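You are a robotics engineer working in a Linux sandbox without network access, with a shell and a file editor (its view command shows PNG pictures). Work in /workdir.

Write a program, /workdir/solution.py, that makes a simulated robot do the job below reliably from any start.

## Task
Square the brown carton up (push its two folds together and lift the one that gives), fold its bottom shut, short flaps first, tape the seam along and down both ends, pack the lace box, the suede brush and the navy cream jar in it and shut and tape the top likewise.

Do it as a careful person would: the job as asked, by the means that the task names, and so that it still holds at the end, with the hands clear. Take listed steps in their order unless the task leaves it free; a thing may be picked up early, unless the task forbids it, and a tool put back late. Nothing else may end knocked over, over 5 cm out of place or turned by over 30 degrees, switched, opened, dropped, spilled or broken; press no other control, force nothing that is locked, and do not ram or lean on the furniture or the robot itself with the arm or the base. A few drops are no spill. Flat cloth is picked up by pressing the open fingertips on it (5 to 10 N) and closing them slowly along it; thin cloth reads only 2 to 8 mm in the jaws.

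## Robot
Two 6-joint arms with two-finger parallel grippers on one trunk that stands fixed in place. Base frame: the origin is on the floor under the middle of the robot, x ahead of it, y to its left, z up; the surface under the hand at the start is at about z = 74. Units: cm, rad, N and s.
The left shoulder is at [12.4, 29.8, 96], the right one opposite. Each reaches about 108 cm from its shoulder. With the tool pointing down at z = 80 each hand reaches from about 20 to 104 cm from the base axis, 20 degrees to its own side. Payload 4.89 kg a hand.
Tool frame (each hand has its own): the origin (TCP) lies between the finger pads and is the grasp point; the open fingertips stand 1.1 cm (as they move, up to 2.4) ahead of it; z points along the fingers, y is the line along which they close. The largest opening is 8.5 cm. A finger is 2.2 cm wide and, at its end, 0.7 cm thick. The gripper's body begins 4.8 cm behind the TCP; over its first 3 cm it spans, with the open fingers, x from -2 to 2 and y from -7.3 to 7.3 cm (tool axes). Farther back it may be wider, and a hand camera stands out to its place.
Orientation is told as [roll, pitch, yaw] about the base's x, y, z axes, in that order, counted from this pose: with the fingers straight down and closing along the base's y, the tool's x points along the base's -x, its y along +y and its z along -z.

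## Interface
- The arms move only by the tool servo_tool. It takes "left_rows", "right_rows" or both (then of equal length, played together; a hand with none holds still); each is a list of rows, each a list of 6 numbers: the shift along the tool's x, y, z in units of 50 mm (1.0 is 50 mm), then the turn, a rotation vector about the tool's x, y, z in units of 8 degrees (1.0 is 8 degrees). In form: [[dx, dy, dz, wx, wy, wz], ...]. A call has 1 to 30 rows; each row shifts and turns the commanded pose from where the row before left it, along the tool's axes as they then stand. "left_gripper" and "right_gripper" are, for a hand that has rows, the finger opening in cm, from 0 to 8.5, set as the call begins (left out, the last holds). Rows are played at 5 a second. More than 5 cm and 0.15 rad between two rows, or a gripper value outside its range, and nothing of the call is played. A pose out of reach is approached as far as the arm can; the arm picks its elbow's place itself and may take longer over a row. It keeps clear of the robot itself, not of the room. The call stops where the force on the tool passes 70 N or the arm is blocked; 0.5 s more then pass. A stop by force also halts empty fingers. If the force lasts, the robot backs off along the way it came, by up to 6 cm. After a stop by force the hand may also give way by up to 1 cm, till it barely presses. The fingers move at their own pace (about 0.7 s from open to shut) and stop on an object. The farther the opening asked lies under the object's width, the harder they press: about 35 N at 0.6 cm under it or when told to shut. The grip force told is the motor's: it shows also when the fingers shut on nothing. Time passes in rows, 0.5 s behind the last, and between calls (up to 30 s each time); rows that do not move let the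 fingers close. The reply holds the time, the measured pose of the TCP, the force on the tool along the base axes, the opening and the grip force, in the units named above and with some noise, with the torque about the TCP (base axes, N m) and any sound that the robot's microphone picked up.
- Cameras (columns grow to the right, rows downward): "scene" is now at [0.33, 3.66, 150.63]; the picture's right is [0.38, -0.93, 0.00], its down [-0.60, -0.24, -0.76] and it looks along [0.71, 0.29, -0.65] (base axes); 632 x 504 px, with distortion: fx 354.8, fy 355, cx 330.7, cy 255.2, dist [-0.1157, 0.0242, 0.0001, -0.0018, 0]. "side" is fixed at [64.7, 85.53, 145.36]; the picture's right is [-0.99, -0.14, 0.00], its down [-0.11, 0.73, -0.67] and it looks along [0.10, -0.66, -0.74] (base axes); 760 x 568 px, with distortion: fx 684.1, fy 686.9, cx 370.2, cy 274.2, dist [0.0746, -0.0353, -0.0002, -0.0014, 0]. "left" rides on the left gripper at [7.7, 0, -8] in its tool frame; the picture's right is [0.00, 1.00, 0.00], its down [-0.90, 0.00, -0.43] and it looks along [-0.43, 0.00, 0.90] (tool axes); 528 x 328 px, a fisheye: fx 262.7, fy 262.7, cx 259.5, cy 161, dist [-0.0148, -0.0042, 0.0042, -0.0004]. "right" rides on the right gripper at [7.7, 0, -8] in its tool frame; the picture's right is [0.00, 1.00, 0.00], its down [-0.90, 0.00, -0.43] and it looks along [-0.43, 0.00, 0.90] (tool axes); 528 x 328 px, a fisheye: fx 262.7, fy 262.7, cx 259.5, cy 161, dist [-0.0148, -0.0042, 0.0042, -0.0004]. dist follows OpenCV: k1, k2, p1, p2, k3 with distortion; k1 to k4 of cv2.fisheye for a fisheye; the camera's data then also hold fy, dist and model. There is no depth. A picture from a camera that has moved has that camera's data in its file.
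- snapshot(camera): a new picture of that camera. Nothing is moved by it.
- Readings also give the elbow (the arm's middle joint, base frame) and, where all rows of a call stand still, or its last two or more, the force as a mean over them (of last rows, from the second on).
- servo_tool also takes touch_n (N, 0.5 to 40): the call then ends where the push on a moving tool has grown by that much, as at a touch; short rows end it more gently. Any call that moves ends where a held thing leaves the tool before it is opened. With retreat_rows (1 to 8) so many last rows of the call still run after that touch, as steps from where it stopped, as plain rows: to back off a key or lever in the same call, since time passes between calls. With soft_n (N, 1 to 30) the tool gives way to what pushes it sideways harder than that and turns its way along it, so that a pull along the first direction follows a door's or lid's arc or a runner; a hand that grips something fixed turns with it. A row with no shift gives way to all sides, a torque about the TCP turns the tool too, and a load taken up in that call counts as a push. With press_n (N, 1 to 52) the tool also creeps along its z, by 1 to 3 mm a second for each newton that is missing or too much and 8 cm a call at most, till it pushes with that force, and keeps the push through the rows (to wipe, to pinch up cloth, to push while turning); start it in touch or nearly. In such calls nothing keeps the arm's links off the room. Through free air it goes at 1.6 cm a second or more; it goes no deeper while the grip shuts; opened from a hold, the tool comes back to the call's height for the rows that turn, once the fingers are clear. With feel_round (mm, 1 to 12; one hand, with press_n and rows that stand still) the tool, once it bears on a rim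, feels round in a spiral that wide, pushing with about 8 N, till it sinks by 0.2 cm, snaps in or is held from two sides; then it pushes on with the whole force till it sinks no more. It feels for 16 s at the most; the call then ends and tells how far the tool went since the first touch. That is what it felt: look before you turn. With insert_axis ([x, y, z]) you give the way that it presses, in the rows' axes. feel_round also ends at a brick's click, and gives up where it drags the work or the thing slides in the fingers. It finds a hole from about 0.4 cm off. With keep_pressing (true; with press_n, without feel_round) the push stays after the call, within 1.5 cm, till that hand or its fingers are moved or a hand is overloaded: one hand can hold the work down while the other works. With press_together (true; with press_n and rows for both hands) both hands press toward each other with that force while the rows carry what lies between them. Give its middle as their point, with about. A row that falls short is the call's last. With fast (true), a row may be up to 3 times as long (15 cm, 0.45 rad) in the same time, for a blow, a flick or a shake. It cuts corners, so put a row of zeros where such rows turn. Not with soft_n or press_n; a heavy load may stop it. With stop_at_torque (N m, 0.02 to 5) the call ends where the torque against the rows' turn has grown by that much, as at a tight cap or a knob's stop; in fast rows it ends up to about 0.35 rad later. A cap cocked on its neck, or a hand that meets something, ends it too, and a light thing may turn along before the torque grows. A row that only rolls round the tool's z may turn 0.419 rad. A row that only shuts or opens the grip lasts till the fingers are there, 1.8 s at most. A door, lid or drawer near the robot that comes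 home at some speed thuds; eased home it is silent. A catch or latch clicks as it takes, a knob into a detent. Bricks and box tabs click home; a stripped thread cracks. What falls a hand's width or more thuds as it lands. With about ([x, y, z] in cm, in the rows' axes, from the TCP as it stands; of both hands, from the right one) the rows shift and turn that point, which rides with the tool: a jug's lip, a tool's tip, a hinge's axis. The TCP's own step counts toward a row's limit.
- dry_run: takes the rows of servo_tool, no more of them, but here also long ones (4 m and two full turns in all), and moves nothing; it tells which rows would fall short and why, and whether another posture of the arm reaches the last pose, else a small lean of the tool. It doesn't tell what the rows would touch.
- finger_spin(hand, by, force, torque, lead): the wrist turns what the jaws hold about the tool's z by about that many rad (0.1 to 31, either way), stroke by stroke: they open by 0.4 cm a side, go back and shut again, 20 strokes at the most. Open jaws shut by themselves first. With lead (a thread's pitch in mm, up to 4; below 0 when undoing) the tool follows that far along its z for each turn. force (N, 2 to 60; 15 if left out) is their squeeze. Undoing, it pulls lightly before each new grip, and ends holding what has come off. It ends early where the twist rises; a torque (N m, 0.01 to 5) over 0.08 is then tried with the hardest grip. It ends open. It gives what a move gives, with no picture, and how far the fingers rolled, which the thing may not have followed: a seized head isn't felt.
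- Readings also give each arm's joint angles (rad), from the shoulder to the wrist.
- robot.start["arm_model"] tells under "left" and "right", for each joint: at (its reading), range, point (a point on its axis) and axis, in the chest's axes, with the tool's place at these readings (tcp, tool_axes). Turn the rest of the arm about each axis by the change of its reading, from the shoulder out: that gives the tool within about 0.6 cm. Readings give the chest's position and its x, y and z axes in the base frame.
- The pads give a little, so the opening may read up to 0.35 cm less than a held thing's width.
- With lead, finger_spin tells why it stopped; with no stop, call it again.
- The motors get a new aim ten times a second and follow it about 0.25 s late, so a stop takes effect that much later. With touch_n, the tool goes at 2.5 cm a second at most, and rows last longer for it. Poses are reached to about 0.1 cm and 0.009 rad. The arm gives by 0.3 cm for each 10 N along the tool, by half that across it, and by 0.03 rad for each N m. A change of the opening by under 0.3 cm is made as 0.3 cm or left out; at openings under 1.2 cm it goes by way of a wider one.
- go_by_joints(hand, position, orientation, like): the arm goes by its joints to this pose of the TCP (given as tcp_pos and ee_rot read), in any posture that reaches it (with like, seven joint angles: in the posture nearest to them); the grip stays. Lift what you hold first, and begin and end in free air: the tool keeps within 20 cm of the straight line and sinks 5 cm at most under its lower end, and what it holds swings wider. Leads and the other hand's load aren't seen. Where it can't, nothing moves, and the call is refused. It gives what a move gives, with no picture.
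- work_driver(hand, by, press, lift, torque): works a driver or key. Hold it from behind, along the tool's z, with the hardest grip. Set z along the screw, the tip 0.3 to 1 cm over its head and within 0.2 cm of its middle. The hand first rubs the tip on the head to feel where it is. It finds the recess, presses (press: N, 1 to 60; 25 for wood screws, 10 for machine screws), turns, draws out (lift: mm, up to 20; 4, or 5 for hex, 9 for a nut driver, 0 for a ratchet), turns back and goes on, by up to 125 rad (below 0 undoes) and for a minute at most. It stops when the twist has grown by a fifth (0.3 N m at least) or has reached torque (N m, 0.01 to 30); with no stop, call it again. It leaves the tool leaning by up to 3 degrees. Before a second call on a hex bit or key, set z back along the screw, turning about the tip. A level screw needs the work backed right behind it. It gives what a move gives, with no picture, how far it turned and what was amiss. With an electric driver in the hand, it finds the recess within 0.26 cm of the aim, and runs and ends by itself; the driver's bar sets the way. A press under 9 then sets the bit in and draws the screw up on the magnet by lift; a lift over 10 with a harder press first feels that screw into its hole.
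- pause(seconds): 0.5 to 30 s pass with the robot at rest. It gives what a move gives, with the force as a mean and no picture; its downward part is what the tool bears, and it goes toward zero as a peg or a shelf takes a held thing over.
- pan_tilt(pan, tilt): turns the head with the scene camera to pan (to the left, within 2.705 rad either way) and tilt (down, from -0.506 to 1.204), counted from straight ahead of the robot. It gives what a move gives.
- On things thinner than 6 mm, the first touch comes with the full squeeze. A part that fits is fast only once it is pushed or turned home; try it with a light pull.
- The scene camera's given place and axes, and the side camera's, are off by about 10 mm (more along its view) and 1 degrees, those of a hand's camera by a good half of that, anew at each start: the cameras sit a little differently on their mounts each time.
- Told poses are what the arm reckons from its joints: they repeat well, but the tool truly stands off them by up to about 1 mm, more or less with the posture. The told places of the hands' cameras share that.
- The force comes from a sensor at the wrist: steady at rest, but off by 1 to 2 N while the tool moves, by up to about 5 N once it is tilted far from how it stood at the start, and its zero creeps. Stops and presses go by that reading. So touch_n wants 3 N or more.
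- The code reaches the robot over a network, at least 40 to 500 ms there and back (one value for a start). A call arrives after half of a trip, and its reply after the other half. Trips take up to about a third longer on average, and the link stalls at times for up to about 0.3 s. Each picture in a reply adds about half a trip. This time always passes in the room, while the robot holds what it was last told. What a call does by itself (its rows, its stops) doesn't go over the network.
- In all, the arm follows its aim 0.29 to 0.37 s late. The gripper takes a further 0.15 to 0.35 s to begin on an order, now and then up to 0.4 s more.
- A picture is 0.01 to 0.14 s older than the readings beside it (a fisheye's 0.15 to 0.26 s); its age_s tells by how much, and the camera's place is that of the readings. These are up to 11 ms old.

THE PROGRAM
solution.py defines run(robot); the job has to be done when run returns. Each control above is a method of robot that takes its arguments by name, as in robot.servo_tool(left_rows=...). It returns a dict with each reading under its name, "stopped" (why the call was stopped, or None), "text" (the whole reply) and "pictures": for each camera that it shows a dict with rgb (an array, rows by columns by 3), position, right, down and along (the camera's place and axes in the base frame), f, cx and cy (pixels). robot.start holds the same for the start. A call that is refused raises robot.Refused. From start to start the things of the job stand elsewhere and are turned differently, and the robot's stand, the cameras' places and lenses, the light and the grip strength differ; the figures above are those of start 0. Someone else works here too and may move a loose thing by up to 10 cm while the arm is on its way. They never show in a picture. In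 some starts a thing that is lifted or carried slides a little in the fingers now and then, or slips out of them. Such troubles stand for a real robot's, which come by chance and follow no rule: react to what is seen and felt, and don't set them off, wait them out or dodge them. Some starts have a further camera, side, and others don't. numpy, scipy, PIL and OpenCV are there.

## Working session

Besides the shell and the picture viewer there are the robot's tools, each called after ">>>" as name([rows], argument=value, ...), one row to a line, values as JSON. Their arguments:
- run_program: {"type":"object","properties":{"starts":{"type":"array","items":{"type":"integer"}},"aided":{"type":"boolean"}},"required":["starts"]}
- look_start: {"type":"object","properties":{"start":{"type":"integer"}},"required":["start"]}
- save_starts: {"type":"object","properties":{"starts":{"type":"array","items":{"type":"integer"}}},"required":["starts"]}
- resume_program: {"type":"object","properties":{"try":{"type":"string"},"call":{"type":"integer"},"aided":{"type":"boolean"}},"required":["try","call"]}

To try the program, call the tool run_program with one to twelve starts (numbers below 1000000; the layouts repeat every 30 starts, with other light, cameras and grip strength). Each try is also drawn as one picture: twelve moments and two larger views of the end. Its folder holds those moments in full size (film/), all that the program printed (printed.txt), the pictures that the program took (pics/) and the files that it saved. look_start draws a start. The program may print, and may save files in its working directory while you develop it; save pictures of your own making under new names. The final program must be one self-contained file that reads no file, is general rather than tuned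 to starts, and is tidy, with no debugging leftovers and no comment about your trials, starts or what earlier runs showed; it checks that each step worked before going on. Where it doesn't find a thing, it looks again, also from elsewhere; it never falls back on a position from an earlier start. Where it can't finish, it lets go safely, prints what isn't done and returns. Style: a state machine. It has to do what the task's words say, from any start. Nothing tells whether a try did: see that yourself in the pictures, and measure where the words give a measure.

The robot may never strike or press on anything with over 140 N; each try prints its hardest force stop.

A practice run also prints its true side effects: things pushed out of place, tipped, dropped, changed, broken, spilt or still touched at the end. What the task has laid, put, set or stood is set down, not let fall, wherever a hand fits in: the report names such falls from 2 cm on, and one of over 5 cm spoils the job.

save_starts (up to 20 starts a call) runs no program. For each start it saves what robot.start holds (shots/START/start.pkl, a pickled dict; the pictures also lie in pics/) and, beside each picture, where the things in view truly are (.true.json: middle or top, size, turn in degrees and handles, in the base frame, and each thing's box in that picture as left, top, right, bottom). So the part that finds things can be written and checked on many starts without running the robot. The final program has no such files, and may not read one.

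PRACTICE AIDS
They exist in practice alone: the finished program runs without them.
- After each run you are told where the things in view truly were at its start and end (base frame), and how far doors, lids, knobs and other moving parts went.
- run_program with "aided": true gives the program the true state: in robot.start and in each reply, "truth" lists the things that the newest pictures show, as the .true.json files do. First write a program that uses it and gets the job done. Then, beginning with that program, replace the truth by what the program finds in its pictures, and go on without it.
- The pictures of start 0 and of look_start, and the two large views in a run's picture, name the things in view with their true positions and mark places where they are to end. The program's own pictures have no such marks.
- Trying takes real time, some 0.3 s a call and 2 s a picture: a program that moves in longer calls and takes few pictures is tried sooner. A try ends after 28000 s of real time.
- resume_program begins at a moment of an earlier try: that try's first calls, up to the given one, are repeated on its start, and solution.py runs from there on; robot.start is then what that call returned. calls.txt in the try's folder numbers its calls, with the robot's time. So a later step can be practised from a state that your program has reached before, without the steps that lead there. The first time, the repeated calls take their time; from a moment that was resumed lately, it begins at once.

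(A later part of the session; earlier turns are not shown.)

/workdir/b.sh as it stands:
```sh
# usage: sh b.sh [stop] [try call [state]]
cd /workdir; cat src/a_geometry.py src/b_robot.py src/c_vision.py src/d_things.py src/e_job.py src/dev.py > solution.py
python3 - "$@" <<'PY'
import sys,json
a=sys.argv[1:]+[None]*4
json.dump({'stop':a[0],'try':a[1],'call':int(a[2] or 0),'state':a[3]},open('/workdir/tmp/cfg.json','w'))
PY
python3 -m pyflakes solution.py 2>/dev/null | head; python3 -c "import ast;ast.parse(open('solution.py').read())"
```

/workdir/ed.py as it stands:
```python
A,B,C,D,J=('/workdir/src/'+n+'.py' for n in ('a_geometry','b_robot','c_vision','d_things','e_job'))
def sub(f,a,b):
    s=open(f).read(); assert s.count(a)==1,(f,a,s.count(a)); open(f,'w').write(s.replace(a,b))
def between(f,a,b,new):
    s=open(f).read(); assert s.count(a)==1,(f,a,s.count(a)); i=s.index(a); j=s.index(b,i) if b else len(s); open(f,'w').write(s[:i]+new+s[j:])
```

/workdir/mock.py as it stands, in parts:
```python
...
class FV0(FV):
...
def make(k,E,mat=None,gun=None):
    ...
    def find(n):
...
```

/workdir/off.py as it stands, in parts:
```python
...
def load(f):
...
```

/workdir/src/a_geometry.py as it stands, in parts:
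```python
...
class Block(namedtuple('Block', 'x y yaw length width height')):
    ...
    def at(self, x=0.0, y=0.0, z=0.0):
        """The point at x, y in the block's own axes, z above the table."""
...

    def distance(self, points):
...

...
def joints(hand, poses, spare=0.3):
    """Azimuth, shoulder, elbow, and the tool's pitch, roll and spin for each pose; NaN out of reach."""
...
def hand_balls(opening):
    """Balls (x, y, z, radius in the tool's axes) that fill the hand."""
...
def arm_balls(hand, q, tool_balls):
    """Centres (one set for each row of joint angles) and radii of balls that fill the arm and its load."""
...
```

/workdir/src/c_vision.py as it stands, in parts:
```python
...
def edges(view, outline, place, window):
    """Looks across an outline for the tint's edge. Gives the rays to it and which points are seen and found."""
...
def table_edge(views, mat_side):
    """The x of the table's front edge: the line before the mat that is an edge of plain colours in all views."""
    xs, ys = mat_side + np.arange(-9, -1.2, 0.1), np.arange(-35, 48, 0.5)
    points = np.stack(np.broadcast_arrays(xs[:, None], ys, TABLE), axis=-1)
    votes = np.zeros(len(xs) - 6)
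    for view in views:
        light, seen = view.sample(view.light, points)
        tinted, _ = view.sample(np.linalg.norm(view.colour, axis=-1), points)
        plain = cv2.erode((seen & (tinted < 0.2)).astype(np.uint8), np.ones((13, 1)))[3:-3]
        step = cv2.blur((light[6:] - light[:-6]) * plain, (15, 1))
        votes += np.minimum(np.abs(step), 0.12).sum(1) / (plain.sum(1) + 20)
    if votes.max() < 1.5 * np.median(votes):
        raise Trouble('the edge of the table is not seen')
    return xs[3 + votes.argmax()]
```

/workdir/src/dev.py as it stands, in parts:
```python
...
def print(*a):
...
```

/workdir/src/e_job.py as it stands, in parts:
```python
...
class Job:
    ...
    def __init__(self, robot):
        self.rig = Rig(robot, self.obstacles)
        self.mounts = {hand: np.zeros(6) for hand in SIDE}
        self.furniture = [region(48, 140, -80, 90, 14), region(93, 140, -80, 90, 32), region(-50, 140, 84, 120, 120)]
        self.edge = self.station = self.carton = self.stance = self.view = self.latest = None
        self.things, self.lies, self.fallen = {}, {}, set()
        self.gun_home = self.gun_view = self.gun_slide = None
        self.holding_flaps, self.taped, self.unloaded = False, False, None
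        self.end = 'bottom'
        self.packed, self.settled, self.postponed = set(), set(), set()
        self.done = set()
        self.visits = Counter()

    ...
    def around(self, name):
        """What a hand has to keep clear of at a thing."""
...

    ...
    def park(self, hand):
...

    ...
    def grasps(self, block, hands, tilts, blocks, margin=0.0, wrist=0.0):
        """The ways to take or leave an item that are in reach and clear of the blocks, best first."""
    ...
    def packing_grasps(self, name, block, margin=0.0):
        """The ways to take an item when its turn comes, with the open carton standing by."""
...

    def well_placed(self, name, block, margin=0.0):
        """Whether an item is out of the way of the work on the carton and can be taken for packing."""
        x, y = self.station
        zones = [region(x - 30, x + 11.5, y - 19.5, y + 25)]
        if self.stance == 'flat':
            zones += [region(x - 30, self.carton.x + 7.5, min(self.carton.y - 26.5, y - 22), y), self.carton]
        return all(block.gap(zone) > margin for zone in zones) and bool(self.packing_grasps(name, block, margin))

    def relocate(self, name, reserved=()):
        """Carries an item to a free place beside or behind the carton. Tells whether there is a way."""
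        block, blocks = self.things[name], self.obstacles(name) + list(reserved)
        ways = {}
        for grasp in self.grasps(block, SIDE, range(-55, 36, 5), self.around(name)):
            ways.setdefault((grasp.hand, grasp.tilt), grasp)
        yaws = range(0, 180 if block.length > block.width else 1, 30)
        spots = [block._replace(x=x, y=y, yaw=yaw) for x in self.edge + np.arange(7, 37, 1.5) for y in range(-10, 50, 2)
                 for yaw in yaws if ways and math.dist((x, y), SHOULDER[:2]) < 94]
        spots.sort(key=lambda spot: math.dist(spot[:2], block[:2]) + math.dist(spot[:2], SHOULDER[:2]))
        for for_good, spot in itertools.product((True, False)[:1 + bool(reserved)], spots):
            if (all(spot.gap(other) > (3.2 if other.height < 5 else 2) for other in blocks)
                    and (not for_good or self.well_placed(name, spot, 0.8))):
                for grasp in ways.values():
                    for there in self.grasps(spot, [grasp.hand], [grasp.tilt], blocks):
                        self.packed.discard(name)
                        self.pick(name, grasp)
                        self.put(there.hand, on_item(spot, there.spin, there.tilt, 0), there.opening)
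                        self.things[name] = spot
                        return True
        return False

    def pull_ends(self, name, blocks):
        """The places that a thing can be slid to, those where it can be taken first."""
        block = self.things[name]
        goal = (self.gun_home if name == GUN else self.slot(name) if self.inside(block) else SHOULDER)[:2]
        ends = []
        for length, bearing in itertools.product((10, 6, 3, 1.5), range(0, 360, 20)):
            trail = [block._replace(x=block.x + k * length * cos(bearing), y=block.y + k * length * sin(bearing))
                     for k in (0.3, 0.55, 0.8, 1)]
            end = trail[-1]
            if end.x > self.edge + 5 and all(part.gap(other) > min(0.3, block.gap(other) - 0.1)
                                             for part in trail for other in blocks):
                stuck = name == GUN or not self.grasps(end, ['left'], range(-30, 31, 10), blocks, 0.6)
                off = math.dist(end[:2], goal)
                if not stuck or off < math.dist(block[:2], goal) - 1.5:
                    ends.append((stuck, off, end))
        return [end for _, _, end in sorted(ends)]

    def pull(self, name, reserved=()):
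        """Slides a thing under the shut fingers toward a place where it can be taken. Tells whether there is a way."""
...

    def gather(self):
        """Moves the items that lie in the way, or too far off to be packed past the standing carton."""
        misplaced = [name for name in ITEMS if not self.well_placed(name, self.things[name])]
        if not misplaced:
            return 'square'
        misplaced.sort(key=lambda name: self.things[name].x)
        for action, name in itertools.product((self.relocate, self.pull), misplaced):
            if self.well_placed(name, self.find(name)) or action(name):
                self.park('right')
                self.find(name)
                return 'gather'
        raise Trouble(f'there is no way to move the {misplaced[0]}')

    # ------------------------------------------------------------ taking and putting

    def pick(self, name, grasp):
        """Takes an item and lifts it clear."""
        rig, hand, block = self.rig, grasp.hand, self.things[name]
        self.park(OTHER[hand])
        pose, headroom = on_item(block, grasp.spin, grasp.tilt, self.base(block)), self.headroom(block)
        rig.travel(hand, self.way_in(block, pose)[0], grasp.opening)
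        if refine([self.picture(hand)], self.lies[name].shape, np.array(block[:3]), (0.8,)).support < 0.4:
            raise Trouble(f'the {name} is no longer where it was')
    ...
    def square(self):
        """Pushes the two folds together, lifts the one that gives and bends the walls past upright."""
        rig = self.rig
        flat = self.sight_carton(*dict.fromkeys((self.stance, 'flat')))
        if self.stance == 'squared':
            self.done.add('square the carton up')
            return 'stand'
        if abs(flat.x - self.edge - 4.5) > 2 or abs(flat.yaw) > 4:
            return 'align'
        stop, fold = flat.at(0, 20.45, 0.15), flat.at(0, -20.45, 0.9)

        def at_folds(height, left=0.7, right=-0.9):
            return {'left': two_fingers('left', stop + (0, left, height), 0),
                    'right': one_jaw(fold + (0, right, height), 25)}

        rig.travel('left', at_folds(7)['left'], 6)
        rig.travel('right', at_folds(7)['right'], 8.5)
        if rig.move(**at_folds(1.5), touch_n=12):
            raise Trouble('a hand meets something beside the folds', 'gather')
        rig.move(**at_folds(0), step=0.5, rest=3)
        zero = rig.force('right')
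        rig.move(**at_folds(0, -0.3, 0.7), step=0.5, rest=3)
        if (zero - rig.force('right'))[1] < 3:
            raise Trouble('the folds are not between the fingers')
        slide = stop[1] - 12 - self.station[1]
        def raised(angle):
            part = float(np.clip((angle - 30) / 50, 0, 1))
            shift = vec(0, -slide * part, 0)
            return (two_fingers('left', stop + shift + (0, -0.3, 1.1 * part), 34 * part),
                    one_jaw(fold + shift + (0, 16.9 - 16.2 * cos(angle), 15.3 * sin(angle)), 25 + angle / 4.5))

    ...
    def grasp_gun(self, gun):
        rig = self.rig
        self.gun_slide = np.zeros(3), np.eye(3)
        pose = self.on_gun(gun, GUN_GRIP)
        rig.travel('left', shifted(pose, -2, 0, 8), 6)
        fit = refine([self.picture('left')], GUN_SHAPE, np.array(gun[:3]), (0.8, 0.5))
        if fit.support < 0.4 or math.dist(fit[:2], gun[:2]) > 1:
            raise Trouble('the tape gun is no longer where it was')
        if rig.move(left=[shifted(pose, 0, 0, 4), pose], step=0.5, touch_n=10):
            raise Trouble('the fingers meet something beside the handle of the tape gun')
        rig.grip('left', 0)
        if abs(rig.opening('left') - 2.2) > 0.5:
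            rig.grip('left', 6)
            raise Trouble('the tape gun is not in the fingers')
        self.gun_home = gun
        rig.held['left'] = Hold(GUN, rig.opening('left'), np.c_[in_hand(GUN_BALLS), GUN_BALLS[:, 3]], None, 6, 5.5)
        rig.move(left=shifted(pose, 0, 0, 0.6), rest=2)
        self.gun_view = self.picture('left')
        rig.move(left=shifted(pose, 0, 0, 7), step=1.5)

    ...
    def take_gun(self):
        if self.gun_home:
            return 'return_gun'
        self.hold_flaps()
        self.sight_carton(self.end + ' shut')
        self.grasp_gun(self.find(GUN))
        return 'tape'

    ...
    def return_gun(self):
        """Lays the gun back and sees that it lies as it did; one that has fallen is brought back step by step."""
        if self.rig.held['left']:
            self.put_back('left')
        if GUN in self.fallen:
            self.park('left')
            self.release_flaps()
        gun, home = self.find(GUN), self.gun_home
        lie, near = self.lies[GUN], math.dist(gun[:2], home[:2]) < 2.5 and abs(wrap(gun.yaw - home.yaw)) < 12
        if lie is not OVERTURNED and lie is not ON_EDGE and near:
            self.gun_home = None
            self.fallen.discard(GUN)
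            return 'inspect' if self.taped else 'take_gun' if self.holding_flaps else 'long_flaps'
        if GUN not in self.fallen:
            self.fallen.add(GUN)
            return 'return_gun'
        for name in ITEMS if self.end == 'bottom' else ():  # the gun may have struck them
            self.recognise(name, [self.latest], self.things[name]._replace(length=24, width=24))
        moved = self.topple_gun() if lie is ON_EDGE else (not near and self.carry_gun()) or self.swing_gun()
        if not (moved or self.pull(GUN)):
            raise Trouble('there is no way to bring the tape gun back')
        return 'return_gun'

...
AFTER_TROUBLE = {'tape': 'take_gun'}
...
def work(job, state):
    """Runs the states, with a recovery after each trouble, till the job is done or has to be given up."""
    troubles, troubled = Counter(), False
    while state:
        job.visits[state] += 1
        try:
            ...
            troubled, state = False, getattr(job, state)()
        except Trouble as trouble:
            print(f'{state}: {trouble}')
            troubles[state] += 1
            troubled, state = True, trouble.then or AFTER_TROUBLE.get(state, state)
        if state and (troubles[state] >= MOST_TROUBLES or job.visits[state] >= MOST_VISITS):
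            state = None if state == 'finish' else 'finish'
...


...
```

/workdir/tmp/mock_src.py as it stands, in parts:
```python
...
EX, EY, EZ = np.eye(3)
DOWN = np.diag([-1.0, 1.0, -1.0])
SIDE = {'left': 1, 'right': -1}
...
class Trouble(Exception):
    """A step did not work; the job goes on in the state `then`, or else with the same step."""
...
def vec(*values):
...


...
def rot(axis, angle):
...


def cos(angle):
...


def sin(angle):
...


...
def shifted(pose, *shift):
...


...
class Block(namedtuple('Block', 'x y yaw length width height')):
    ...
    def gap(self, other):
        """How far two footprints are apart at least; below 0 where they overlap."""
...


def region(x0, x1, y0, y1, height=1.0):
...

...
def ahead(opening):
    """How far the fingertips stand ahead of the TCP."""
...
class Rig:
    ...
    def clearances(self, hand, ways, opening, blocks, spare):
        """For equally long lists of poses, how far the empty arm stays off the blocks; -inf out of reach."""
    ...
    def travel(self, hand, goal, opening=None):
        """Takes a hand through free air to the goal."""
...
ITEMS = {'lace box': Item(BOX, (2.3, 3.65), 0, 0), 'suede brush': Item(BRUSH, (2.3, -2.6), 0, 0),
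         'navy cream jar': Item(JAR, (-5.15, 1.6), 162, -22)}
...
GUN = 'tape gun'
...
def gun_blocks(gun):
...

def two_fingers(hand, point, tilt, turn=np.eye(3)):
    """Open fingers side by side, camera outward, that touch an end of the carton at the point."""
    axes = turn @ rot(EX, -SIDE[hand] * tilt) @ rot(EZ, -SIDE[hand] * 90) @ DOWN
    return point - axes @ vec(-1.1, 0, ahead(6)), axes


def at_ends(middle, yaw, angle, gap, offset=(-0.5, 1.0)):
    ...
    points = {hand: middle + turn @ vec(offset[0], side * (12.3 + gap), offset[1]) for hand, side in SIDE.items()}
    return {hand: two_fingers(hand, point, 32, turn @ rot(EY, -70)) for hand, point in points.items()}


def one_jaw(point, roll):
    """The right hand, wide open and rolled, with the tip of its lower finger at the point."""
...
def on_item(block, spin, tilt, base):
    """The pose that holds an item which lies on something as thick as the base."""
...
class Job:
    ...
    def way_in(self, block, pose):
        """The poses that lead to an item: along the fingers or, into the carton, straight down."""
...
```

```bash
cd /workdir && cat > tmp/e131.py <<'EOF'
from ed import *
sub(C,"mat_side + np.arange(-9, -1.2, 0.1)","mat_side + np.arange(-8, -1.2, 0.1)")
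sub(C,"votes.max() < 1.5 * np.median(votes)","votes.max() < 1.25 * np.median(votes)")
EOF
PYTHONPATH=. python3 tmp/e131.py; cat src/a_geometry.py; cat > tmp/sq1.py <<'EOF'
import glob,pickle,re
from dv import *
exec(open('/workdir/src/e_job.py').read())
def _load(v):
    if isinstance(v, tuple) and len(v) == 2 and isinstance(v[0], str) and v[0] in globals() and isinstance(v[1], tuple): return globals()[v[0]](*map(_load, v[1]))
    if isinstance(v, dict) and not isinstance(v, Counter): return {k: _load(x) for k, x in v.items()}
    if isinstance(v, list): return [_load(x) for x in v]
    return v
for run in sorted(glob.glob('runs/06[02]_*')+glob.glob('runs/056_*')):
    n=[int(m[1]) for l in open(run+'/log.txt') if (m:=re.match(r'\[(\d+) .*\] square flat',l))][0]
    st,d,*_=pickle.load(open(f'{run}/job_{n}.pkl','rb')); d=_load(d)
    flat,gun=d['carton'],d['things'][GUN]
    out=[]
    for dx in (0,-0.6,-1.2,-1.8):
        poses=[two_fingers('left',flat.at(dx,21.15,h),0) for h in (0.15,1.5,3,5)]
        q=joints('left',poses,None); c,r=arm_balls('left',q,hand_balls(6))
        out.append((np.min([b.distance(c) for b in gun_blocks(gun)],axis=0)-r).min())
    print(run[5:],'off %.1f'%(flat.x-d['edge']-4.5),np.array(out))
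EOF
PYTHONPATH=.:$PYTHONPATH python3 tmp/sq1.py | awk '{printf "%-50s", $0; if (NR%3==0) print ""}'
```

```text
"""Squares up the brown carton, shuts and tapes its bottom, packs it and shuts and tapes its top.

Lengths are in cm and angles in degrees unless they are joint angles. A pose is (position, axes).
"""
import itertools
import math
import re
from collections import Counter, namedtuple
from contextlib import suppress

import cv2
import numpy as np
from scipy.ndimage import map_coordinates
from scipy.optimize import least_squares
from scipy.spatial.transform import Rotation

EX, EY, EZ = np.eye(3)
DOWN = np.diag([-1.0, 1.0, -1.0])
SIDE = {'left': 1, 'right': -1}
OTHER = {'left': 'right', 'right': 'left'}
TABLE = 74.0


class Trouble(Exception):
    """A step did not work; the job goes on in the state `then`, or else with the same step."""

    def __init__(self, why, then=None):
        super().__init__(why)
        self.then = then


# ---------------------------------------------------------------- geometry

def vec(*values):
    return np.array(values, float)


def unit(v):
    return np.asarray(v, float) / np.linalg.norm(v)


def rot(axis, angle):
    return cv2.Rodrigues(unit(axis) * math.radians(angle))[0]


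def cos(angle):
    return math.cos(math.radians(angle))


def sin(angle):
    return math.sin(math.radians(angle))


def wrap(angle, period=360):
    return (angle + period / 2) % period - period / 2


def shifted(pose, *shift):
    return pose[0] + vec(*shift), pose[1]


def backed(pose, distance):
    return pose[0] - distance * pose[1][:, 2], pose[1]


class Block(namedtuple('Block', 'x y yaw length width height')):
    """A cuboid that stands on the table; its length lies along x at yaw 0."""

    def at(self, x=0.0, y=0.0, z=0.0):
        """The point at x, y in the block's own axes, z above the table."""
        return vec(self.x, self.y, TABLE) + rot(EZ, self.yaw) @ vec(x, y, z)

    def distance(self, points):
        local = (points - self.at(z=self.height / 2)) @ rot(EZ, self.yaw)
        out = np.abs(local) - vec(self.length, self.width, self.height) / 2
        return np.linalg.norm(np.maximum(out, 0), axis=-1) + np.minimum(out.max(-1), 0)

    def corners(self):
        return np.array([self.at(a * self.length / 2, b * self.width / 2)[:2]
                         for a, b in ((1, 1), (-1, 1), (-1, -1), (1, -1))])

    def gap(self, other):
        """How far two footprints are apart at least; below 0 where they overlap."""
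        axes = np.hstack([rot(EZ, block.yaw)[:2, :2] for block in (self, other)])
        a, b = self.corners() @ axes, other.corners() @ axes
        return np.maximum(a.min(0) - b.max(0), b.min(0) - a.max(0)).max()


def region(x0, x1, y0, y1, height=1.0):
    return Block((x0 + x1) / 2, (y0 + y1) / 2, 0.0, x1 - x0, y1 - y0, height)


TABLETOP = region(0, 200, -90, 90, 0)


# ---------------------------------------------------------------- arms

SHOULDER = vec(6.0, 42.0, 96.0)
UPPER_ARM, FOREARM, WRIST_OFFSET, WRIST, TOOL = 42.5, 39.2, 13.4, 10.0, 24.2


def ahead(opening):
    """How far the fingertips stand ahead of the TCP."""
    return float(np.interp(opening, [0, 3, 6, 8.5], [2.4, 2.35, 1.9, 1.1]))


def joints(hand, poses, spare=0.3):
    """Azimuth, shoulder, elbow, and the tool's pitch, roll and spin for each pose; NaN out of reach."""
    side = SIDE[hand]
    axes = np.array([pose[1] for pose in poses])
    wrist = np.array([pose[0] for pose in poses]) - TOOL * axes[:, :, 2] - SHOULDER * (1, side, 1)
    radius = np.maximum(np.hypot(wrist[:, 0], wrist[:, 1]), WRIST_OFFSET)
    azimuth = np.arctan2(wrist[:, 1], wrist[:, 0]) + side * np.arcsin(WRIST_OFFSET / radius)
    m = Rotation.from_rotvec(-azimuth[:, None] * EZ).as_matrix() @ axes @ DOWN
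    pitch, spin = np.arctan2(m[:, 0, 2], m[:, 2, 2]), np.arctan2(m[:, 1, 0], m[:, 1, 1])
    roll = -np.arcsin(np.clip(m[:, 1, 2], -1, 1))
    out = np.sqrt(radius ** 2 - WRIST_OFFSET ** 2) - WRIST * np.cos(pitch)
    up = wrist[:, 2] + WRIST * np.sin(pitch)
    span = np.hypot(out, up)
    elbow = np.arccos(np.clip((span ** 2 - UPPER_ARM ** 2 - FOREARM ** 2) / (2 * UPPER_ARM * FOREARM), -1, 1))
    shoulder = np.arctan2(out, up) - np.arctan2(FOREARM * np.sin(elbow), UPPER_ARM + FOREARM * np.cos(elbow))
    q = np.column_stack([azimuth, shoulder, elbow, pitch, roll, spin])
    if spare is not None:
        q[(span > UPPER_ARM + FOREARM - spare) | (elbow > 2.7) | (shoulder + elbow - pitch > 4.7)
          | (np.abs(roll) > 1.37) | (np.abs(spin) > 3.02)] = np.nan
    return q


def reachable(hand, poses, spare=0.3):
    return not np.isnan(joints(hand, poses, spare)).any()


def links(hand, q):
    """For rows of joint angles: the TCP, the tool's axes and a chain of points along the arm."""
    side = SIDE[hand]
    out = np.column_stack([np.cos(q[:, 0]), np.sin(q[:, 0]), np.zeros(len(q))])
    inward = -side * np.cross(EZ, out)

    def along(angle):
        return np.sin(angle)[:, None] * out + np.cos(angle)[:, None] * EZ

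    elbow = SHOULDER * (1, side, 1) + UPPER_ARM * along(q[:, 1])
    first = elbow + FOREARM * along(q[:, 1] + q[:, 2])
    second = first + WRIST_OFFSET * inward
    third = second + WRIST * along(q[:, 3] + math.pi / 2)
    axes = (Rotation.from_rotvec(q[:, :1] * EZ) * Rotation.from_euler('YXZ', q[:, 3:])).as_matrix() @ DOWN
    chain = np.stack([elbow + WRIST_OFFSET * inward, elbow, first, second, third], axis=1)
    return third + TOOL * axes[:, :, 2], axes, chain


def hand_balls(opening):
    """Balls (x, y, z, radius in the tool's axes) that fill the hand."""
    tip, pad, knuckle = ahead(opening), opening / 2, 4.8 + opening / 8.5
    finger = [(x, pad + 0.35, tip - back, 0.45) for x in (-0.7, 0.7) for back in (0.4, 1.8, 3.2)]
    finger += [(0, pad + 1.3, tip - 4.9, 1.3), (0, knuckle, -5.8, 1.5), (0, knuckle, -7.8, 1.5), (0, 2, -7, 2)]
    body = [(0, 0, -back, 3.9) for back in (11, 14, 18, 22, 26)]
    body += [(8.1, 0, -9.6, 1.9), (5, 0, -12, 1.2), (-4.0, 0, -9.7, 1.7), (-4.0, 0, -11.2, 1.7)]
    return np.array(finger + [(x, -y, z, r) for x, y, z, r in finger] + body)


def arm_balls(hand, q, tool_balls):
    """Centres (one set for each row of joint angles) and radii of balls that fill the arm and its load."""
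    tcp, axes, chain = links(hand, q)
    steps = vec(0, 0.5, 1, 1.2, 1.4, 1.6, 1.8, 2, 2.5, 3, 3.5, 4)
    weights = np.maximum(1 - np.abs(steps[:, None] - np.arange(5)), 0)
    tool = tcp[:, None] + tool_balls[:, :3] @ axes.transpose(0, 2, 1)
    return np.concatenate([tool, weights @ chain], axis=1), np.r_[tool_balls[:, 3], np.where(steps < 1.1, 7.0, 4.8)]
056_start30 off 0.9 [1.32 1.46 1.7  2.04]         056_start32 off 0.8 [3.54 3.82 4.15 4.52]         056_start33 off 1.1 [1.32 1.33 1.48 1.73]         
056_start37 off 0.9 [7.05 7.2  7.38 7.58]         056_start38 off 0.7 [1.44 1.39 1.46 1.66]         056_start50 off 0.0 [4.06 4.45 4.75 5.09]         
056_start52 off 0.3 [-0.53 -0.01  0.55  1.12]     056_start54 off 0.4 [0.07 0.63 1.2  1.79]         056_start55 off 0.7 [1.38 1.46 1.66 1.96]         
056_start59 off 1.5 [2.92 3.37 3.78 4.15]         056_start69 off 0.9 [6.59 6.94 7.32 7.73]         056_start70 off -0.1 [4.77 5.07 5.37 5.71]        
060_start120 off 1.2 [1.4  1.45 1.62 1.89]        060_start121 off 0.9 [1.56 1.52 1.61 1.82]        060_start122 off 0.6 [3.47 3.8  4.17 4.53]        
060_start123 off 0.4 [1.03 1.08 1.28 1.59]        060_start124 off 0.7 [5.11 5.63 6.16 6.7 ]        060_start125 off -0.3 [1.2  1.78 2.37 2.95]       
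060_start126 off 0.9 [1.04 0.96 0.95 1.09]        060_start127 off 0.4 [7.4  7.57 7.77 7.94]        060_start128 off 0.4 [0.84 0.95 1.2  1.56]        
060_start129 off 1.1 [6.14 6.5  6.89 7.3 ]        060_start130 off 0.4 [4.24 4.58 4.91 5.21]        060_start131 off 0.6 [1.8  2.34 2.89 3.35]        
062_start132 off 0.4 [2.37 2.52 2.76 3.06]        062_start133 off 0.3 [8.08 8.42 8.57 8.75]        062_start134 off 0.2 [3.39 3.78 4.21 4.67]        
062_start135 off 0.7 [1.35 1.31 1.41 1.62]        062_start136 off 0.5 [4.66 4.87 5.14 5.45]        062_start137 off 0.5 [0.   0.58 1.16 1.75]        
062_start138 off 0.6 [1.09 1.14 1.34 1.64]        062_start139 off 0.6 [1.43 1.39 1.48 1.69]        062_start140 off -0.1 [4.4  4.74 5.04 5.37]       
062_start141 off 1.0 [1.46 1.37 1.38 1.53]        062_start142 off 1.2 [-0.51 -0.62 -0.53 -0.1 ]    062_start143 off 0.5 [7.21 7.74 8.28 8.82]        
```

```bash
cd /workdir && cat tmp/mv2.py; cat tmp/mv3.txt | cut -c1-220 | head -40; sed -n 1,200p mock.py
```

```text
import sys; sys.argv=['x']; __name__='m'
exec(open('/workdir/mock.py').read())
ES=pickle.load(open('/workdir/tmp/edges.pkl','rb'))
BS=[int(b) for b in os.environ.get('BS','0,45,90,180,270,315').split(',')]
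for k in map(int,os.environ['K'].split(',')):
    E,mat=ES[k]; m,job=make(k,E,mat); state='align'
    while state!='gather': state=getattr(job,state)()
    base=dict(job.things); carton=job.carton
    print('layout',k,E,mat,job.station,{n[-3:]:np.array(b[:3]) for n,b in base.items()})
    for name in ITEMS:
      if job.well_placed(name,base[name]): continue
      for bearing in BS:
        m,j=make(k,E,mat); j.things=dict(base); j.carton=carton
        b=base[name]; b=b._replace(x=b.x+10*cos(bearing),y=b.y+10*sin(bearing))
        if b.x<E+3 or min(b.gap(o) for o in j.obstacles(name))<0.5: continue
        j.things[name]=b; seq=[]; t=time.time()
        for nm in ('relocate','pull'):
            def wr(*a,f=getattr(j,nm),nm=nm):
                r=f(*a)
                if r: seq.append(nm[:3]+a[0][-3:]+'(%.0f,%.0f)'%j.things[a[0]][:2])
                return r
            setattr(j,nm,wr)
        try:
            for _ in range(14):
                if j.gather()!='gather': break
            else: seq.append('LOOP')
        except Trouble as e: seq.append('TROUBLE '+str(e))
        W={}
        for key,v in m.warn.items():
            if not key[0].startswith(("carton",)): W[key[0]]=min(v,W.get(key[0],9))
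        print(' ',k,name[-3:],bearing,'(%.0f,%.0f)'%b[:2],' '.join(seq),'%.0fs'%(time.time()-t),W or '',flush=True)
layout 9 68.7 -4 [79.2 22.4] {'box': array([  98.3,    6.7, -159. ]), 'ush': array([ 86.1,   2.3, -98. ]), 'jar': array([73.9,  2.9, 39. ]), 'gun': array([92.7, 60.5, 10. ])}
  9 box 45 (105,14) reljar(98,24) relush(76,-6) pulbox(96,17) relbox(94,38) 8s {'furn2 left': 0.0}
  9 box 90 (98,17) reljar(98,26) relush(76,-6) relbox(94,38) 5s {'furn2 left': 0.0}
  9 box 270 (98,-3) reljar(98,24) relush(76,-6) pulbox(89,0) relbox(94,38) 7s {'furn2 left': 0.0}
  9 box 315 (105,-0) reljar(98,24) relush(76,-6) pulbox(96,3) relbox(94,38) 11s {'furn2 left': 0.0}
  9 jar 270 (74,-7) relush(94,38) pulbox(93,15) pulbox(92,21) pulbox(92,23) pulbox(93,26) pulbox(92,29) pulbox(92,27) pulbox(92,29) pulbox(92,27) pulbox(92,29) pulbox(92,27) pulbox(92,29) pulbox(92,27) pulbox(92,29) LOOP
  9 jar 315 (81,-4) relush(94,38) pulbox(93,15) pulbox(92,21) pulbox(92,23) pulbox(93,26) pulbox(92,29) pulbox(92,27) pulbox(92,29) pulbox(92,27) pulbox(92,29) pulbox(92,27) pulbox(92,29) pulbox(92,27) pulbox(92,29) LOOP
layout 7 68.7 -4 [79.2 22.4] {'box': array([ 104.8,    4.1, -177. ]), 'ush': array([88.3,  0.3,  3. ]), 'jar': array([ 77.2,   3.2, -24. ]), 'gun': array([92.7, 58. , 10. ])}
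  7 box 90 (105,14) reljar(98,24) relush(76,-6) relbox(94,38) 9s {'furn2 left': 0.2}
  7 jar 270 (77,-7) relush(94,38) pulbox(95,8) pulbox(94,17) pulbox(92,27) pulbox(92,29) pulbox(92,27) pulbox(92,29) pulbox(92,27) pulbox(92,29) pulbox(92,27) pulbox(92,29) pulbox(92,27) pulbox(92,29) pulbox(92,27) LOOP 
layout 1 63.7 -4.0 [74.2 27.7] {'box': array([98.7, -0.7, 54. ]), 'ush': array([ 83.8,   0.2, -24. ]), 'jar': array([ 72.3,   1.3, -90. ]), 'gun': array([87.7, 58. , 10. ])}
  1 box 90 (99,9) reljar(71,-2) pulbox(89,13) relbox(89,12) 9s 
  1 jar 270 (72,-9) pulbox(91,6) relbox(89,10) 6s 
layout 2 63.7 -4.0 [74.2 27.7] {'box': array([ 97.9,  -2.3, -88. ]), 'ush': array([ 87.3,  -2.8, 102. ]), 'jar': array([75.1,  4.9, -8. ]), 'gun': array([87.7, 58.6, 10. ])}
  2 box 90 (98,8) reljar(71,-2) relush(83,0) pulbox(89,11) 7s 
  2 ush 90 (87,7) reljar(71,-2) relush(87,6) pulbox(88,-2) relbox(92,16) 10s 
  2 jar 270 (75,-5) relush(83,0) pulbox(90,4) relbox(89,8) 6s 
layout 12 63.7 1.0 [74.2 27.7] {'box': array([100. ,   8.8, 103. ]), 'ush': array([ 79.4,   6.7, -17. ]), 'jar': array([68.6,  3.9, 85. ]), 'gun': array([87.7, 60.6, 10. ])}
  12 box 90 (100,19) reljar(92,12) relush(72,2) relbox(92,22) 6s 
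  12 box 180 (90,9) reljar(92,20) relush(72,2) 3s 
  12 ush 0 (89,7) reljar(92,18) relush(87,6) relbox(74,2) 13s 
  12 jar 270 (69,-6) relush(72,2) relbox(90,12) 4s 
layout 22 63.7 -4.0 [74.2 27.7] {'box': array([78.3,  1.4,  5. ]), 'ush': array([100.9,   5.3,  84. ]), 'jar': array([  69.1,    3.4, -155. ]), 'gun': array([87.7, 58. , 10. ])}
  22 box 0 (88,1) reljar(71,-2) relbox(86,2) pulush(93,12) relush(92,14) 7s 
  22 ush 90 (101,15) reljar(89,4) relbox(78,0) pulush(92,19) 7s 
  22 ush 180 (91,5) reljar(92,18) relbox(78,0) relush(89,6) 4s 
  22 jar 270 (69,-7) relbox(78,0) pulush(92,9) relush(89,10) 5s 
layout 0 58.7 1.0 [69.2 32. ] {'box': array([95.2, 12.1, 95. ]), 'ush': array([81.3,  3.4, -2. ]), 'jar': array([ 65.3,   7.6, 144. ]), 'gun': array([82.7, 59.7, 10. ])}
  0 box 90 (95,22) reljar(85,14) pulbox(86,26) relbox(87,26) 7s 
  0 box 180 (85,12) reljar(85,24) 2s 
  0 jar 270 (65,-2) pulbox(86,16) 4s 
  0 jar 315 (72,1) pulbox(86,16) 4s 
layout 11 58.7 1.0 [69.2 32. ] {'box': array([  98.2,    5.4, -124. ]), 'ush': array([ 85.7,   2.2, -70. ]), 'jar': array([73.8,  6.8, 59. ]), 'gun': array([82.7, 60.4, 10. ])}
  11 jar 45 (81,14) reljar(85,16) pulbox(93,14) relbox(87,26) 7s 
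  11 jar 180 (64,7) reljar(75,4) pulbox(91,12) 4s 
layout 16 63.7 -4.0 [74.2 27.7] {'box': array([  95.6,   11.2, -142. ]), 'ush': array([ 80.8,  -0.1, 142. ]), 'jar': array([  67.1,    0.3, -147. ]), 'gun': array([87.7, 58. , 10. ])}
  16 box 90 (96,21) reljar(90,10) relbox(92,22) 3s 
  16 box 270 (96,1) reljar(90,10) pulbox(90,1) relbox(92,18) 21s 
  16 jar 270 (67,-10) relbox(90,12) 1s 
layout 5 63.7 -4.0 [74.2 27.7] {'box': array([100.8,   3.9,  35. ]), 'ush': array([89.1,  6.2, 18. ]), 'jar': array([  72.8,   -0.7, -126. ]), 'gun': array([87.7, 58.5, 10. ])}
# kinematic mock: python3 mock.py [layouts] [stop state]
import sys,re,time,traceback,pickle
src=''.join(open(f'/workdir/src/{f}.py').read() for f in ('a_geometry','b_robot','c_vision','d_things','e_job'))
IGN=['not between','has not opened','not in the fingers','no longer where','no tape comes','meets something on its way','no tape on']
def sub(m):
    return 'pass #' if any(k in m.group(0) for k in IGN) else m.group(0)
src=re.sub(r"raise Trouble\(.*",sub,src).replace('while squeeze() < 8 and','while False and').replace('if squeeze() < 8:','if False:')
open('/workdir/tmp/mock_src.py','w').write(src)
exec(compile(src,'/workdir/tmp/mock_src.py','exec'))
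np.set_printoptions(precision=1,suppress=True,linewidth=170)
import truth as TR
class Mock:
    class Refused(Exception): pass
    def __init__(s):
        s.p={'left':(vec(44.5,46.9,100.7),DOWN),'right':(vec(60,-8,98.6),DOWN)}; s.o=dict(left=8.5,right=8.5); s.start=s.reply(); s.n=0; s.rows=0; s.warn={}
    def reply(s):
        r=dict(text='',stopped=None)
        for h in SIDE:
            r[h+'_tcp_pos']=s.p[h][0]; r[h+'_ee_rot']=Rotation.from_matrix(s.p[h][1]@DOWN.T).as_euler('xyz'); r[h+'_contact_force']=[0,0,0]; r[h+'_opening']=s.o[h]
        return r
    def w(s,what,val):
        who='>'.join('%s:%d'%(f.name,f.lineno) for f in traceback.extract_stack() if 'mock_src' in f.filename and f.name not in('work','play','move'))
        k=(what,s.job.end,who); s.warn[k]=min(s.warn.get(k,99),round(float(val),1))
    def servo_tool(s,**kw):
        s.n+=1; n=max(len(kw.get(h+'_rows',[])) for h in SIDE); s.rows+=n
        for h in SIDE: s.o[h]=kw.get(h+'_gripper',s.o[h])
        for i in range(n):
            for h in SIDE:
                if h+'_rows' in kw:
                    r=np.array(kw[h+'_rows'][i]); p,R=s.p[h]
                    if np.linalg.norm(r[:3])>1 or np.linalg.norm(r[3:])*8>8.59: s.w('long row',0)
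                    s.p[h]=p+R@r[:3]*5,R@Rotation.from_rotvec(r[3:]*8,degrees=True).as_matrix()
                    if not reachable(h,[s.p[h]],0):
                        q=joints(h,[s.p[h]],None)[0]; s.w('reach %s %s'%(h,'spin' if abs(q[5])>3.02 else 'roll' if abs(q[4])>1.37 else 'elbow' if q[2]>2.7 else 'span'),0)
            B={h:arm_balls(h,joints(h,[s.p[h]],None),s.job.rig.balls(h,s.o[h])) for h in SIDE}
            d=(np.linalg.norm(B['left'][0][0][:,None]-B['right'][0][0],axis=-1)-B['left'][1][:,None]-B['right'][1]).min()
            if d<1: s.w('arms',d)
            for h in SIDE:
                if h+'_rows' not in kw: continue
                c,r=B[h][0][0],B[h][1]
                for j,b in enumerate(s.job.furniture):
                    d=(b.distance(c)-r).min()
                    if d<(0.3 if j<4 else 4): s.w('furn%d '%j+h,d)
                for nm,b in s.job.things.items():
                    if nm in [x.name for x in s.job.rig.held.values() if x]: continue
                    d=min((x.distance(c)-r).min() for x in (gun_blocks(b) if nm==GUN else [b]))
                    if d<0.2 and not any(f.name in('pick','put','pull','grasp_gun') for f in traceback.extract_stack()): s.w(nm+' '+h,d)
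                big=r>1.9
                d=(region(s.job.edge,200,-90,90,0).distance(c[big])-r[big]).min()
                if d<0.3 and not s.job.rig.held[h]: s.w('table '+h,d)
                if s.job.carton is not None:
                    d=(s.job.carton.distance(c[r>3])-r[r>3]).min()
                    if d<0.3: s.w('carton '+h,d)
        return s.reply()
class FV:
    def likeness(s,t): return 0
    def sample(s,a,p): return np.ones(len(p)),np.ones(len(p),bool)

class FV0(FV):
    def sample(s,a,p): return np.zeros(len(p)),np.ones(len(p),bool)
def layout(k):
    T=TR.truth(k); c,a=TR.flat(T)
    if np.isnan(a): c,a=(82,28),0
    return T,c,a
def make(k,E,mat=None,gun=None):
    T,c,a=layout(k); m=Mock(); job=m.job=Job(m)
    mat=1 if mat is None else mat
    job.edge=edge=E
    job.furniture=surroundings(E,mat)
    job.set_carton('flat',*c,a)
    for n in ITEMS: job.things[n]=Block(*T[n]['centre'][:2],T[n]['yaw'],*ITEMS[n].lies[0].size); job.lies[n]=ITEMS[n].lies[0]
    g=T.get('red tape gun'); job.things[GUN]=Block(*(g['centre'][:2] if g else gun or (E+24,max(58,c[1]+30.5))),g['yaw'] if g else 10,30.7,12.5,5.8)
    job.station=work_place(E,mat); job.lies[GUN]=GUN_LIE; job.latest=FV0()
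    job.picture=lambda h:FV()
    def sight(*st):
        job.look('left',job.carton.at(z=STANCES[st[0]][2]),28+8*(st[0]=='flat'),180,0,job.carton.yaw + vec(-20, 0, 20, 160, 200)); job.view=FV(); return job.carton
    job.sight_carton=sight
    def find(n):
        b=job.things[n]
        if job.inside(b): job.look('left',job.carton.at(z=job.carton.height),21,180,0); return b
        h='right' if b.y<-8 else 'left'
        if not job.holding_flaps: job.park(OTHER[h])
        job.look(h,b.at(-4*(n==GUN),0,b.height),32 if n==GUN else 25,180,0); return b
    job.find=find; job.recognise=lambda *a: False
    return m,job
Rig.lost=lambda s,h:False
import os
SL=float(os.environ.get('SL',0))
def slide(*a): return np.zeros(3),rot(EY,SL+1e-9)
def refine(v,s,p,*a): return Fit(*p,1)
Rig.press=lambda s,h,d,f,r,zero=None: np.zeros(3)
def edge_of(k):
    T=TR.truth(k)
    return T
if __name__=='__main__':
    ks=[int(x) for x in sys.argv[1].split(',')] if sys.argv[1]!='all' else range(30)
    stop=sys.argv[2] if len(sys.argv)>2 else None
    ES=pickle.load(open('/workdir/tmp/edges.pkl','rb'))
    for k in ks:
        E,mat=ES[k]; m,job=make(k,E,mat); t=time.time(); state='align'; seq=[]
        for nm in ('relocate','pull'):
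            def wr(n,*a,f=getattr(job,nm),nm=nm):
                t0=time.time(); r=f(n,*a); seq.append('%s(%s)%s%s[%.0fs]'%(nm[:3],n.split()[-1],'' if r else '-',np.array(job.things[n][:3]) if r else '',time.time()-t0)); return r
            setattr(job,nm,wr)
        try:
            while state and state!=stop and len(seq)<40:
                if state not in('gather',) : seq.append(state[:3])
                state=getattr(job,state)()
        except Trouble as e: seq.append('TROUBLE '+str(e))
        print(k,'E',E,'st',job.station,' '.join(seq),'calls',m.n,'rows',m.rows,'%.0fs'%(time.time()-t))
        for key,v in m.warn.items(): print('     ',*key,v)
```

```bash
cd /workdir && cp -r src old/src_062 && (python3 mock.py all square | grep -v "^   " > tmp/mock_before.txt) ; cat > tmp/e132.py <<'EOF'
from ed import *
sub(D,'''def two_fingers(hand, point, tilt, turn=np.eye(3)):
    """Open fingers side by side, camera outward, that touch an end of the carton at the point."""
    axes = turn @ rot(EX, -SIDE[hand] * tilt) @ rot(EZ, -SIDE[hand] * 90) @ DOWN
    return point - axes @ vec(-1.1, 0, ahead(6)), axes
''','''def two_fingers(hand, point, tilt, opening=6, turn=np.eye(3)):
    """Open fingers side by side, camera outward, that touch an end of the carton at the point."""
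    axes = turn @ rot(EX, -SIDE[hand] * tilt) @ rot(EZ, -SIDE[hand] * 90) @ DOWN
    return point - axes @ vec(-1.1, 0, ahead(opening)), axes
''')
sub(D,"two_fingers(hand, point, 32, turn @ rot(EY, -70))","two_fingers(hand, point, 32, 6, turn @ rot(EY, -70))")
sub(J,'''        stop, fold = flat.at(0, 20.45, 0.15), flat.at(0, -20.45, 0.9)

        def at_folds(height, left=0.7, right=-0.9):
            return {'left': two_fingers('left', stop + (0, left, height), 0),
                    'right': one_jaw(fold + (0, right, height), 25)}

        rig.travel('left', at_folds(7)['left'], 6)
''','''
        def room_beside_gun(along, opening):
            way = [two_fingers('left', flat.at(along, 21.15, height), 0, opening) for height in (0.15, 1.5, 3, 5)]
            return min(0.5, rig.clearances('left', [way], opening, gun_blocks(self.things[GUN]), 0)[0])

        along, opening = max(((0, 6), (-1.2, 6), (-1.6, 4)), key=lambda way: room_beside_gun(*way))
        stop, fold = flat.at(along, 20.45, 0.15), flat.at(0, -20.45, 0.9)

        def at_folds(height, left=0.7, right=-0.9):
            return {'left': two_fingers('left', stop + (0, left, height), 0, opening),
                    'right': one_jaw(fold + (0, right, height), 25)}

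        rig.travel('left', at_folds(7)['left'], opening)
''')
sub(J,"(0, -0.3, 1.1 * part), 34 * part),","(0, -0.3, 1.1 * part), 34 * part, opening),")
between(J,"    def well_placed(self","    def relocate(",'''    def work_zones(self):
        """The parts of the table that the carton and the hands at it will take up."""
        x, y = self.station
        zones = [region(x - 30, x + 11.5, y - 19.5, y + 25)]
        if self.stance == 'flat':
            zones += [region(x - 30, self.carton.x + 7.5, min(self.carton.y - 26.5, y - 22), y), self.carton]
        return zones

    def hinders(self, block, margin=0.0):
        return any(block.gap(zone) <= margin for zone in self.work_zones())

    def well_placed(self, name, block, margin=0.0):
        """Whether an item is out of the way of the work on the carton and can be taken for packing."""
        return not self.hinders(block, margin) and bool(self.packing_grasps(name, block, margin))

    def handy(self, block, blocks):
        """Whether the packing hand can take an item without leaning far."""
        return bool(self.grasps(block, ['left'], range(-30, 31, 10), blocks, 0.6))

''')
sub(J,"stuck = name == GUN or not self.grasps(end, ['left'], range(-30, 31, 10), blocks, 0.6)","stuck = name == GUN or not self.handy(end, blocks)")
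between(J,"    def gather(self)","    # ------------------------------------------------------------ taking and putting",'''    def gather(self):
        """Moves the items that lie in the way, or too far off to be packed past the standing carton."""
        def draw_nearer(name):
            return not self.handy(self.things[name], self.around(name)) and self.pull(name)

        def clear_away(name):
            zones = self.work_zones()
            return self.hinders(self.things[name]) and (self.relocate(name, zones) or self.pull(name, zones))

        misplaced = [name for name in ITEMS if not self.well_placed(name, self.things[name])]
        misplaced.sort(key=lambda name: self.things[name].x)
        for action, name in itertools.product((self.relocate, draw_nearer, clear_away), misplaced):
            if self.well_placed(name, self.find(name)) or action(name):
                self.park('right')
                self.find(name)
                return 'gather'
        for name in misplaced:  # one that is merely far off is fetched once the others are packed
            if self.hinders(self.things[name]):
                raise Trouble(f'there is no way to move the {name}')
        return 'square'

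''')
sub(J,"        self.gun_home = gun\n","        self.gun_home = gun\n")
EOF
PYTHONPATH=. python3 tmp/e132.py; (python3 mock.py all square | grep -v "^   " > tmp/mock_after.txt); diff <(sed -E 's/\[[0-9]+s\]//g; s/ [0-9]+s$//' tmp/mock_before.txt) <(sed -E 's/\[[0-9]+s\]//g; s/ [0-9]+s$//' tmp/mock_after.txt)
```

```text
(no output)
```

```bash
cd /workdir && cat > tmp/e133.py <<'EOF'
from ed import *
sub(J,"        self.holding_flaps, self.taped, self.unloaded = False, False, None\n","        self.holding_flaps, self.gun_away, self.taped, self.unloaded = False, False, False, None\n")
sub(J,"        self.gun_home = gun\n","""        if not self.gun_home or math.dist(gun[:2], self.gun_home[:2]) > 3:
            self.gun_home = gun
        self.gun_away = True
""")
sub(J,"        if self.gun_home:\n            return 'return_gun'","        if self.gun_away:\n            return 'return_gun'")
sub(J,"            self.gun_home = None\n","            self.gun_away = False\n")
sub(J,'''        except Trouble as trouble:
            print(f'{state}: {trouble}')
            troubles[state] += 1
            troubled, state = True, trouble.then or AFTER_TROUBLE.get(state, state)
''','''        except (Trouble, ValueError) as trouble:  # a ValueError comes from a fit that has nothing to go by
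            print(f'{state}: {trouble}')
            troubles[state] += 1
            troubled, state = True, getattr(trouble, 'then', None) or AFTER_TROUBLE.get(state, state)
''')
EOF
PYTHONPATH=. python3 tmp/e133.py; grep -n "gun_home" src/*.py | cut -c1-150
cat > tmp/mv4.py <<'EOF'
import sys; sys.argv=['x']; __name__='m'
exec(open('/workdir/mock.py').read())
ES=pickle.load(open('/workdir/tmp/edges.pkl','rb'))
for k,name,bearing in eval(os.environ['C']):
    name=[n for n in ITEMS if n.endswith(name)][0]
    E,mat=ES[k]; m,j=make(k,E,mat); state='align'; seq=[]; t=time.time()
    while state!='gather': state=getattr(j,state)()
    b=j.things[name]; b=j.things[name]=b._replace(x=b.x+10*cos(bearing),y=b.y+10*sin(bearing))
    for nm in ('relocate','pull','set_in','set_carton_aside'):
        def wr(*a,f=getattr(j,nm),nm=nm):
            r=f(*a)
            seq.append(nm[:7]+('-' if r is False else '')+(a[0][-3:]+'(%.0f,%.0f)'%j.things[a[0]][:2] if a else ''))
            return r
        setattr(j,nm,wr)
    try:
        while state and len(seq)<70:
            if state not in('gather','pack'): seq.append(state[:3])
            state=getattr(j,state)()
    except Trouble as e: seq.append('TROUBLE '+str(e))
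    print(k,name,bearing,'(%.0f,%.0f)'%b[:2],' '.join(seq),'%.0fs'%(time.time()-t),flush=True)
    for key,v in m.warn.items():
        if not key[0].startswith('carton'): print('     ',*key,v)
EOF
C="[(9,'jar',270),(9,'jar',315),(7,'jar',270),(17,'jar',270)]" python3 tmp/mv4.py
```

```text
src/e_job.py:20:        self.gun_home = self.gun_view = self.gun_slide = None
src/e_job.py:329:        goal = (self.gun_home if name == GUN else self.slot(name) if self.inside(block) else SHOULDER)[:2]
src/e_job.py:447:            self.rig.travel(hand, shifted(self.on_gun(self.gun_home, vec(0, 0, 0)), 0, 0, 7))
src/e_job.py:449:            pose, self.things[GUN] = self.on_gun(self.gun_home, vec(0, 0, 0)), self.gun_home
src/e_job.py:670:        if not self.gun_home or math.dist(gun[:2], self.gun_home[:2]) > 3:
src/e_job.py:671:            self.gun_home = gun
src/e_job.py:763:        gun, home = self.find(GUN), self.gun_home
src/e_job.py:807:        gun, home, side = self.things[GUN], self.gun_home, self.gun_side()
9 navy cream jar 270 (74,-7) relocatush(94,38) relocat-box(98,7) squ squ sta sho lon tak tap ret ins lay set relocat-box(98,7) pullbox(89,3) relocatbox(83,0) set_inbox(82,26) set_inush(82,20) set_injar(74,24) sho lon tak tap ret ins fin 25s
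9 navy cream jar 315 (81,-4) relocatush(94,38) relocat-box(98,7) squ squ sta sho lon tak tap ret ins lay set relocat-box(98,7) pullbox(89,3) relocat-box(89,3) pullbox(83,3) relocat-box(83,3) pullbox(77,3) relocat-box(77,3) pullbox(74,3) relocat-box(74,3) pullbox(74,2) set_inbox(82,26) set_inush(82,20) set_injar(74,24) sho lon tak tap ret ins fin 42s
7 navy cream jar 270 (77,-7) relocatush(94,38) relocat-box(105,4) pullbox(95,8) relocat-box(95,8) squ squ sta sho lon tak tap ret ins lay set relocat-box(95,8) pullbox(88,1) relocatbox(85,0) set_inbox(82,26) set_inush(82,20) set_injar(74,24) sho lon tak tap ret ins fin 25s
17 navy cream jar 270 (64,-8) relocatbox(87,12) squ squ sta sho lon tak tap ret ins lay set set_inbox(72,36) set_inush(72,29) set_injar(64,34) sho lon tak tap ret ins fin 27s
      furn0 left bottom gather:1191>relocate:1124>pick:1225 -1.5
```

```bash
cd /workdir && sed -n 1222,1227p tmp/mock_src.py; cat > tmp/mv5.py <<'EOF'
import sys; sys.argv=['x']; __name__='m'
exec(open('/workdir/mock.py').read())
ES=pickle.load(open('/workdir/tmp/edges.pkl','rb'))
k=17;name='navy cream jar';bearing=270
E,mat=ES[k]; m,j=make(k,E,mat); state='align'
while state!='gather': state=getattr(j,state)()
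b=j.things[name]; b=j.things[name]=b._replace(x=b.x+10*cos(bearing),y=b.y+10*sin(bearing))
print(E,mat,j.things,j.furniture[0])
f=j.pick
def pick(n,g):
    print(n,g); block=j.things[n]; pose=on_item(block,g.spin,g.tilt,0)
    for p in j.way_in(block,pose)+[shifted(pose,0,0,5.5)]:
        q=joints(g.hand,[p],None); c,r=arm_balls(g.hand,q,hand_balls(g.opening)); d=j.furniture[0].distance(c)-r
        print(p[0],q,d.min(),c[0,d.argmin()])
    return f(n,g)
j.pick=pick
w=m.w
def ww(a,v): print(a,v,m.p['left'][0]); w(a,v)
m.w=ww
j.gather()
EOF
python3 tmp/mv5.py
```

```text
            rig.grip(hand, grasp.opening)
            pass #
        self.note_hold(name, hand, pose, grasp.opening, headroom)
        rig.move(**{hand: shifted(pose, 0, 0, headroom)}, step=1.5)

    def note_hold(self, name, hand, pose, opening, headroom):
58.7 1.0 {'lace box': Block(x=98.8, y=7.7, yaw=-13.0, length=8.5, width=4.2, height=2.6), 'suede brush': Block(x=82.0, y=3.2, yaw=-171.0, length=10.0, width=3.6, height=4.0), 'navy cream jar': Block(x=63.75811093399842, y=-8.008846518073248, yaw=-115.0, length=4.8, width=4.8, height=4.2), 'tape gun': Block(x=82.7, y=58.5, yaw=10, length=30.7, width=12.5, height=5.8)} Block(x=130.85, y=-16.5, yaw=0.0, length=58.3, width=147.0, height=32)
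lace box Grasp(hand='left', spin=0, tilt=-20, opening=5.6)
[96.5  8.2 83.5] [[-0.2  1.2  0.6 -0.3 -0.  -0. ]] 2.913381116264314 [98.3 11.  82.3]
[97.8  7.9 79.7] [[-0.2  1.3  0.5 -0.3 -0.  -0. ]] 1.5803643594239773 [99.7 10.7 78.5]
[98.8  7.7 76.9] [[-0.2  1.4  0.4 -0.3 -0.  -0. ]] 0.5806017917937212 [100.7  10.5  75.7]
[98.8  7.7 82.4] [[-0.2  1.3  0.3 -0.3 -0.  -0. ]] 0.5806017917937212 [100.7  10.5  81.2]
furn0 left -1.494895639288241 [98.8  7.7 78.3]
furn0 left -1.4948956392882269 [98.8  7.7 79.7]
furn0 left -1.4948956392882269 [98.8  7.7 81. ]
furn0 left -1.4948956392882269 [98.8  7.7 82.4]
```

```bash
cd /workdir && awk 'length>120' src/[a-e]_*.py; sh b.sh short_flaps 062_start142 78
```

```text
(no output)
```

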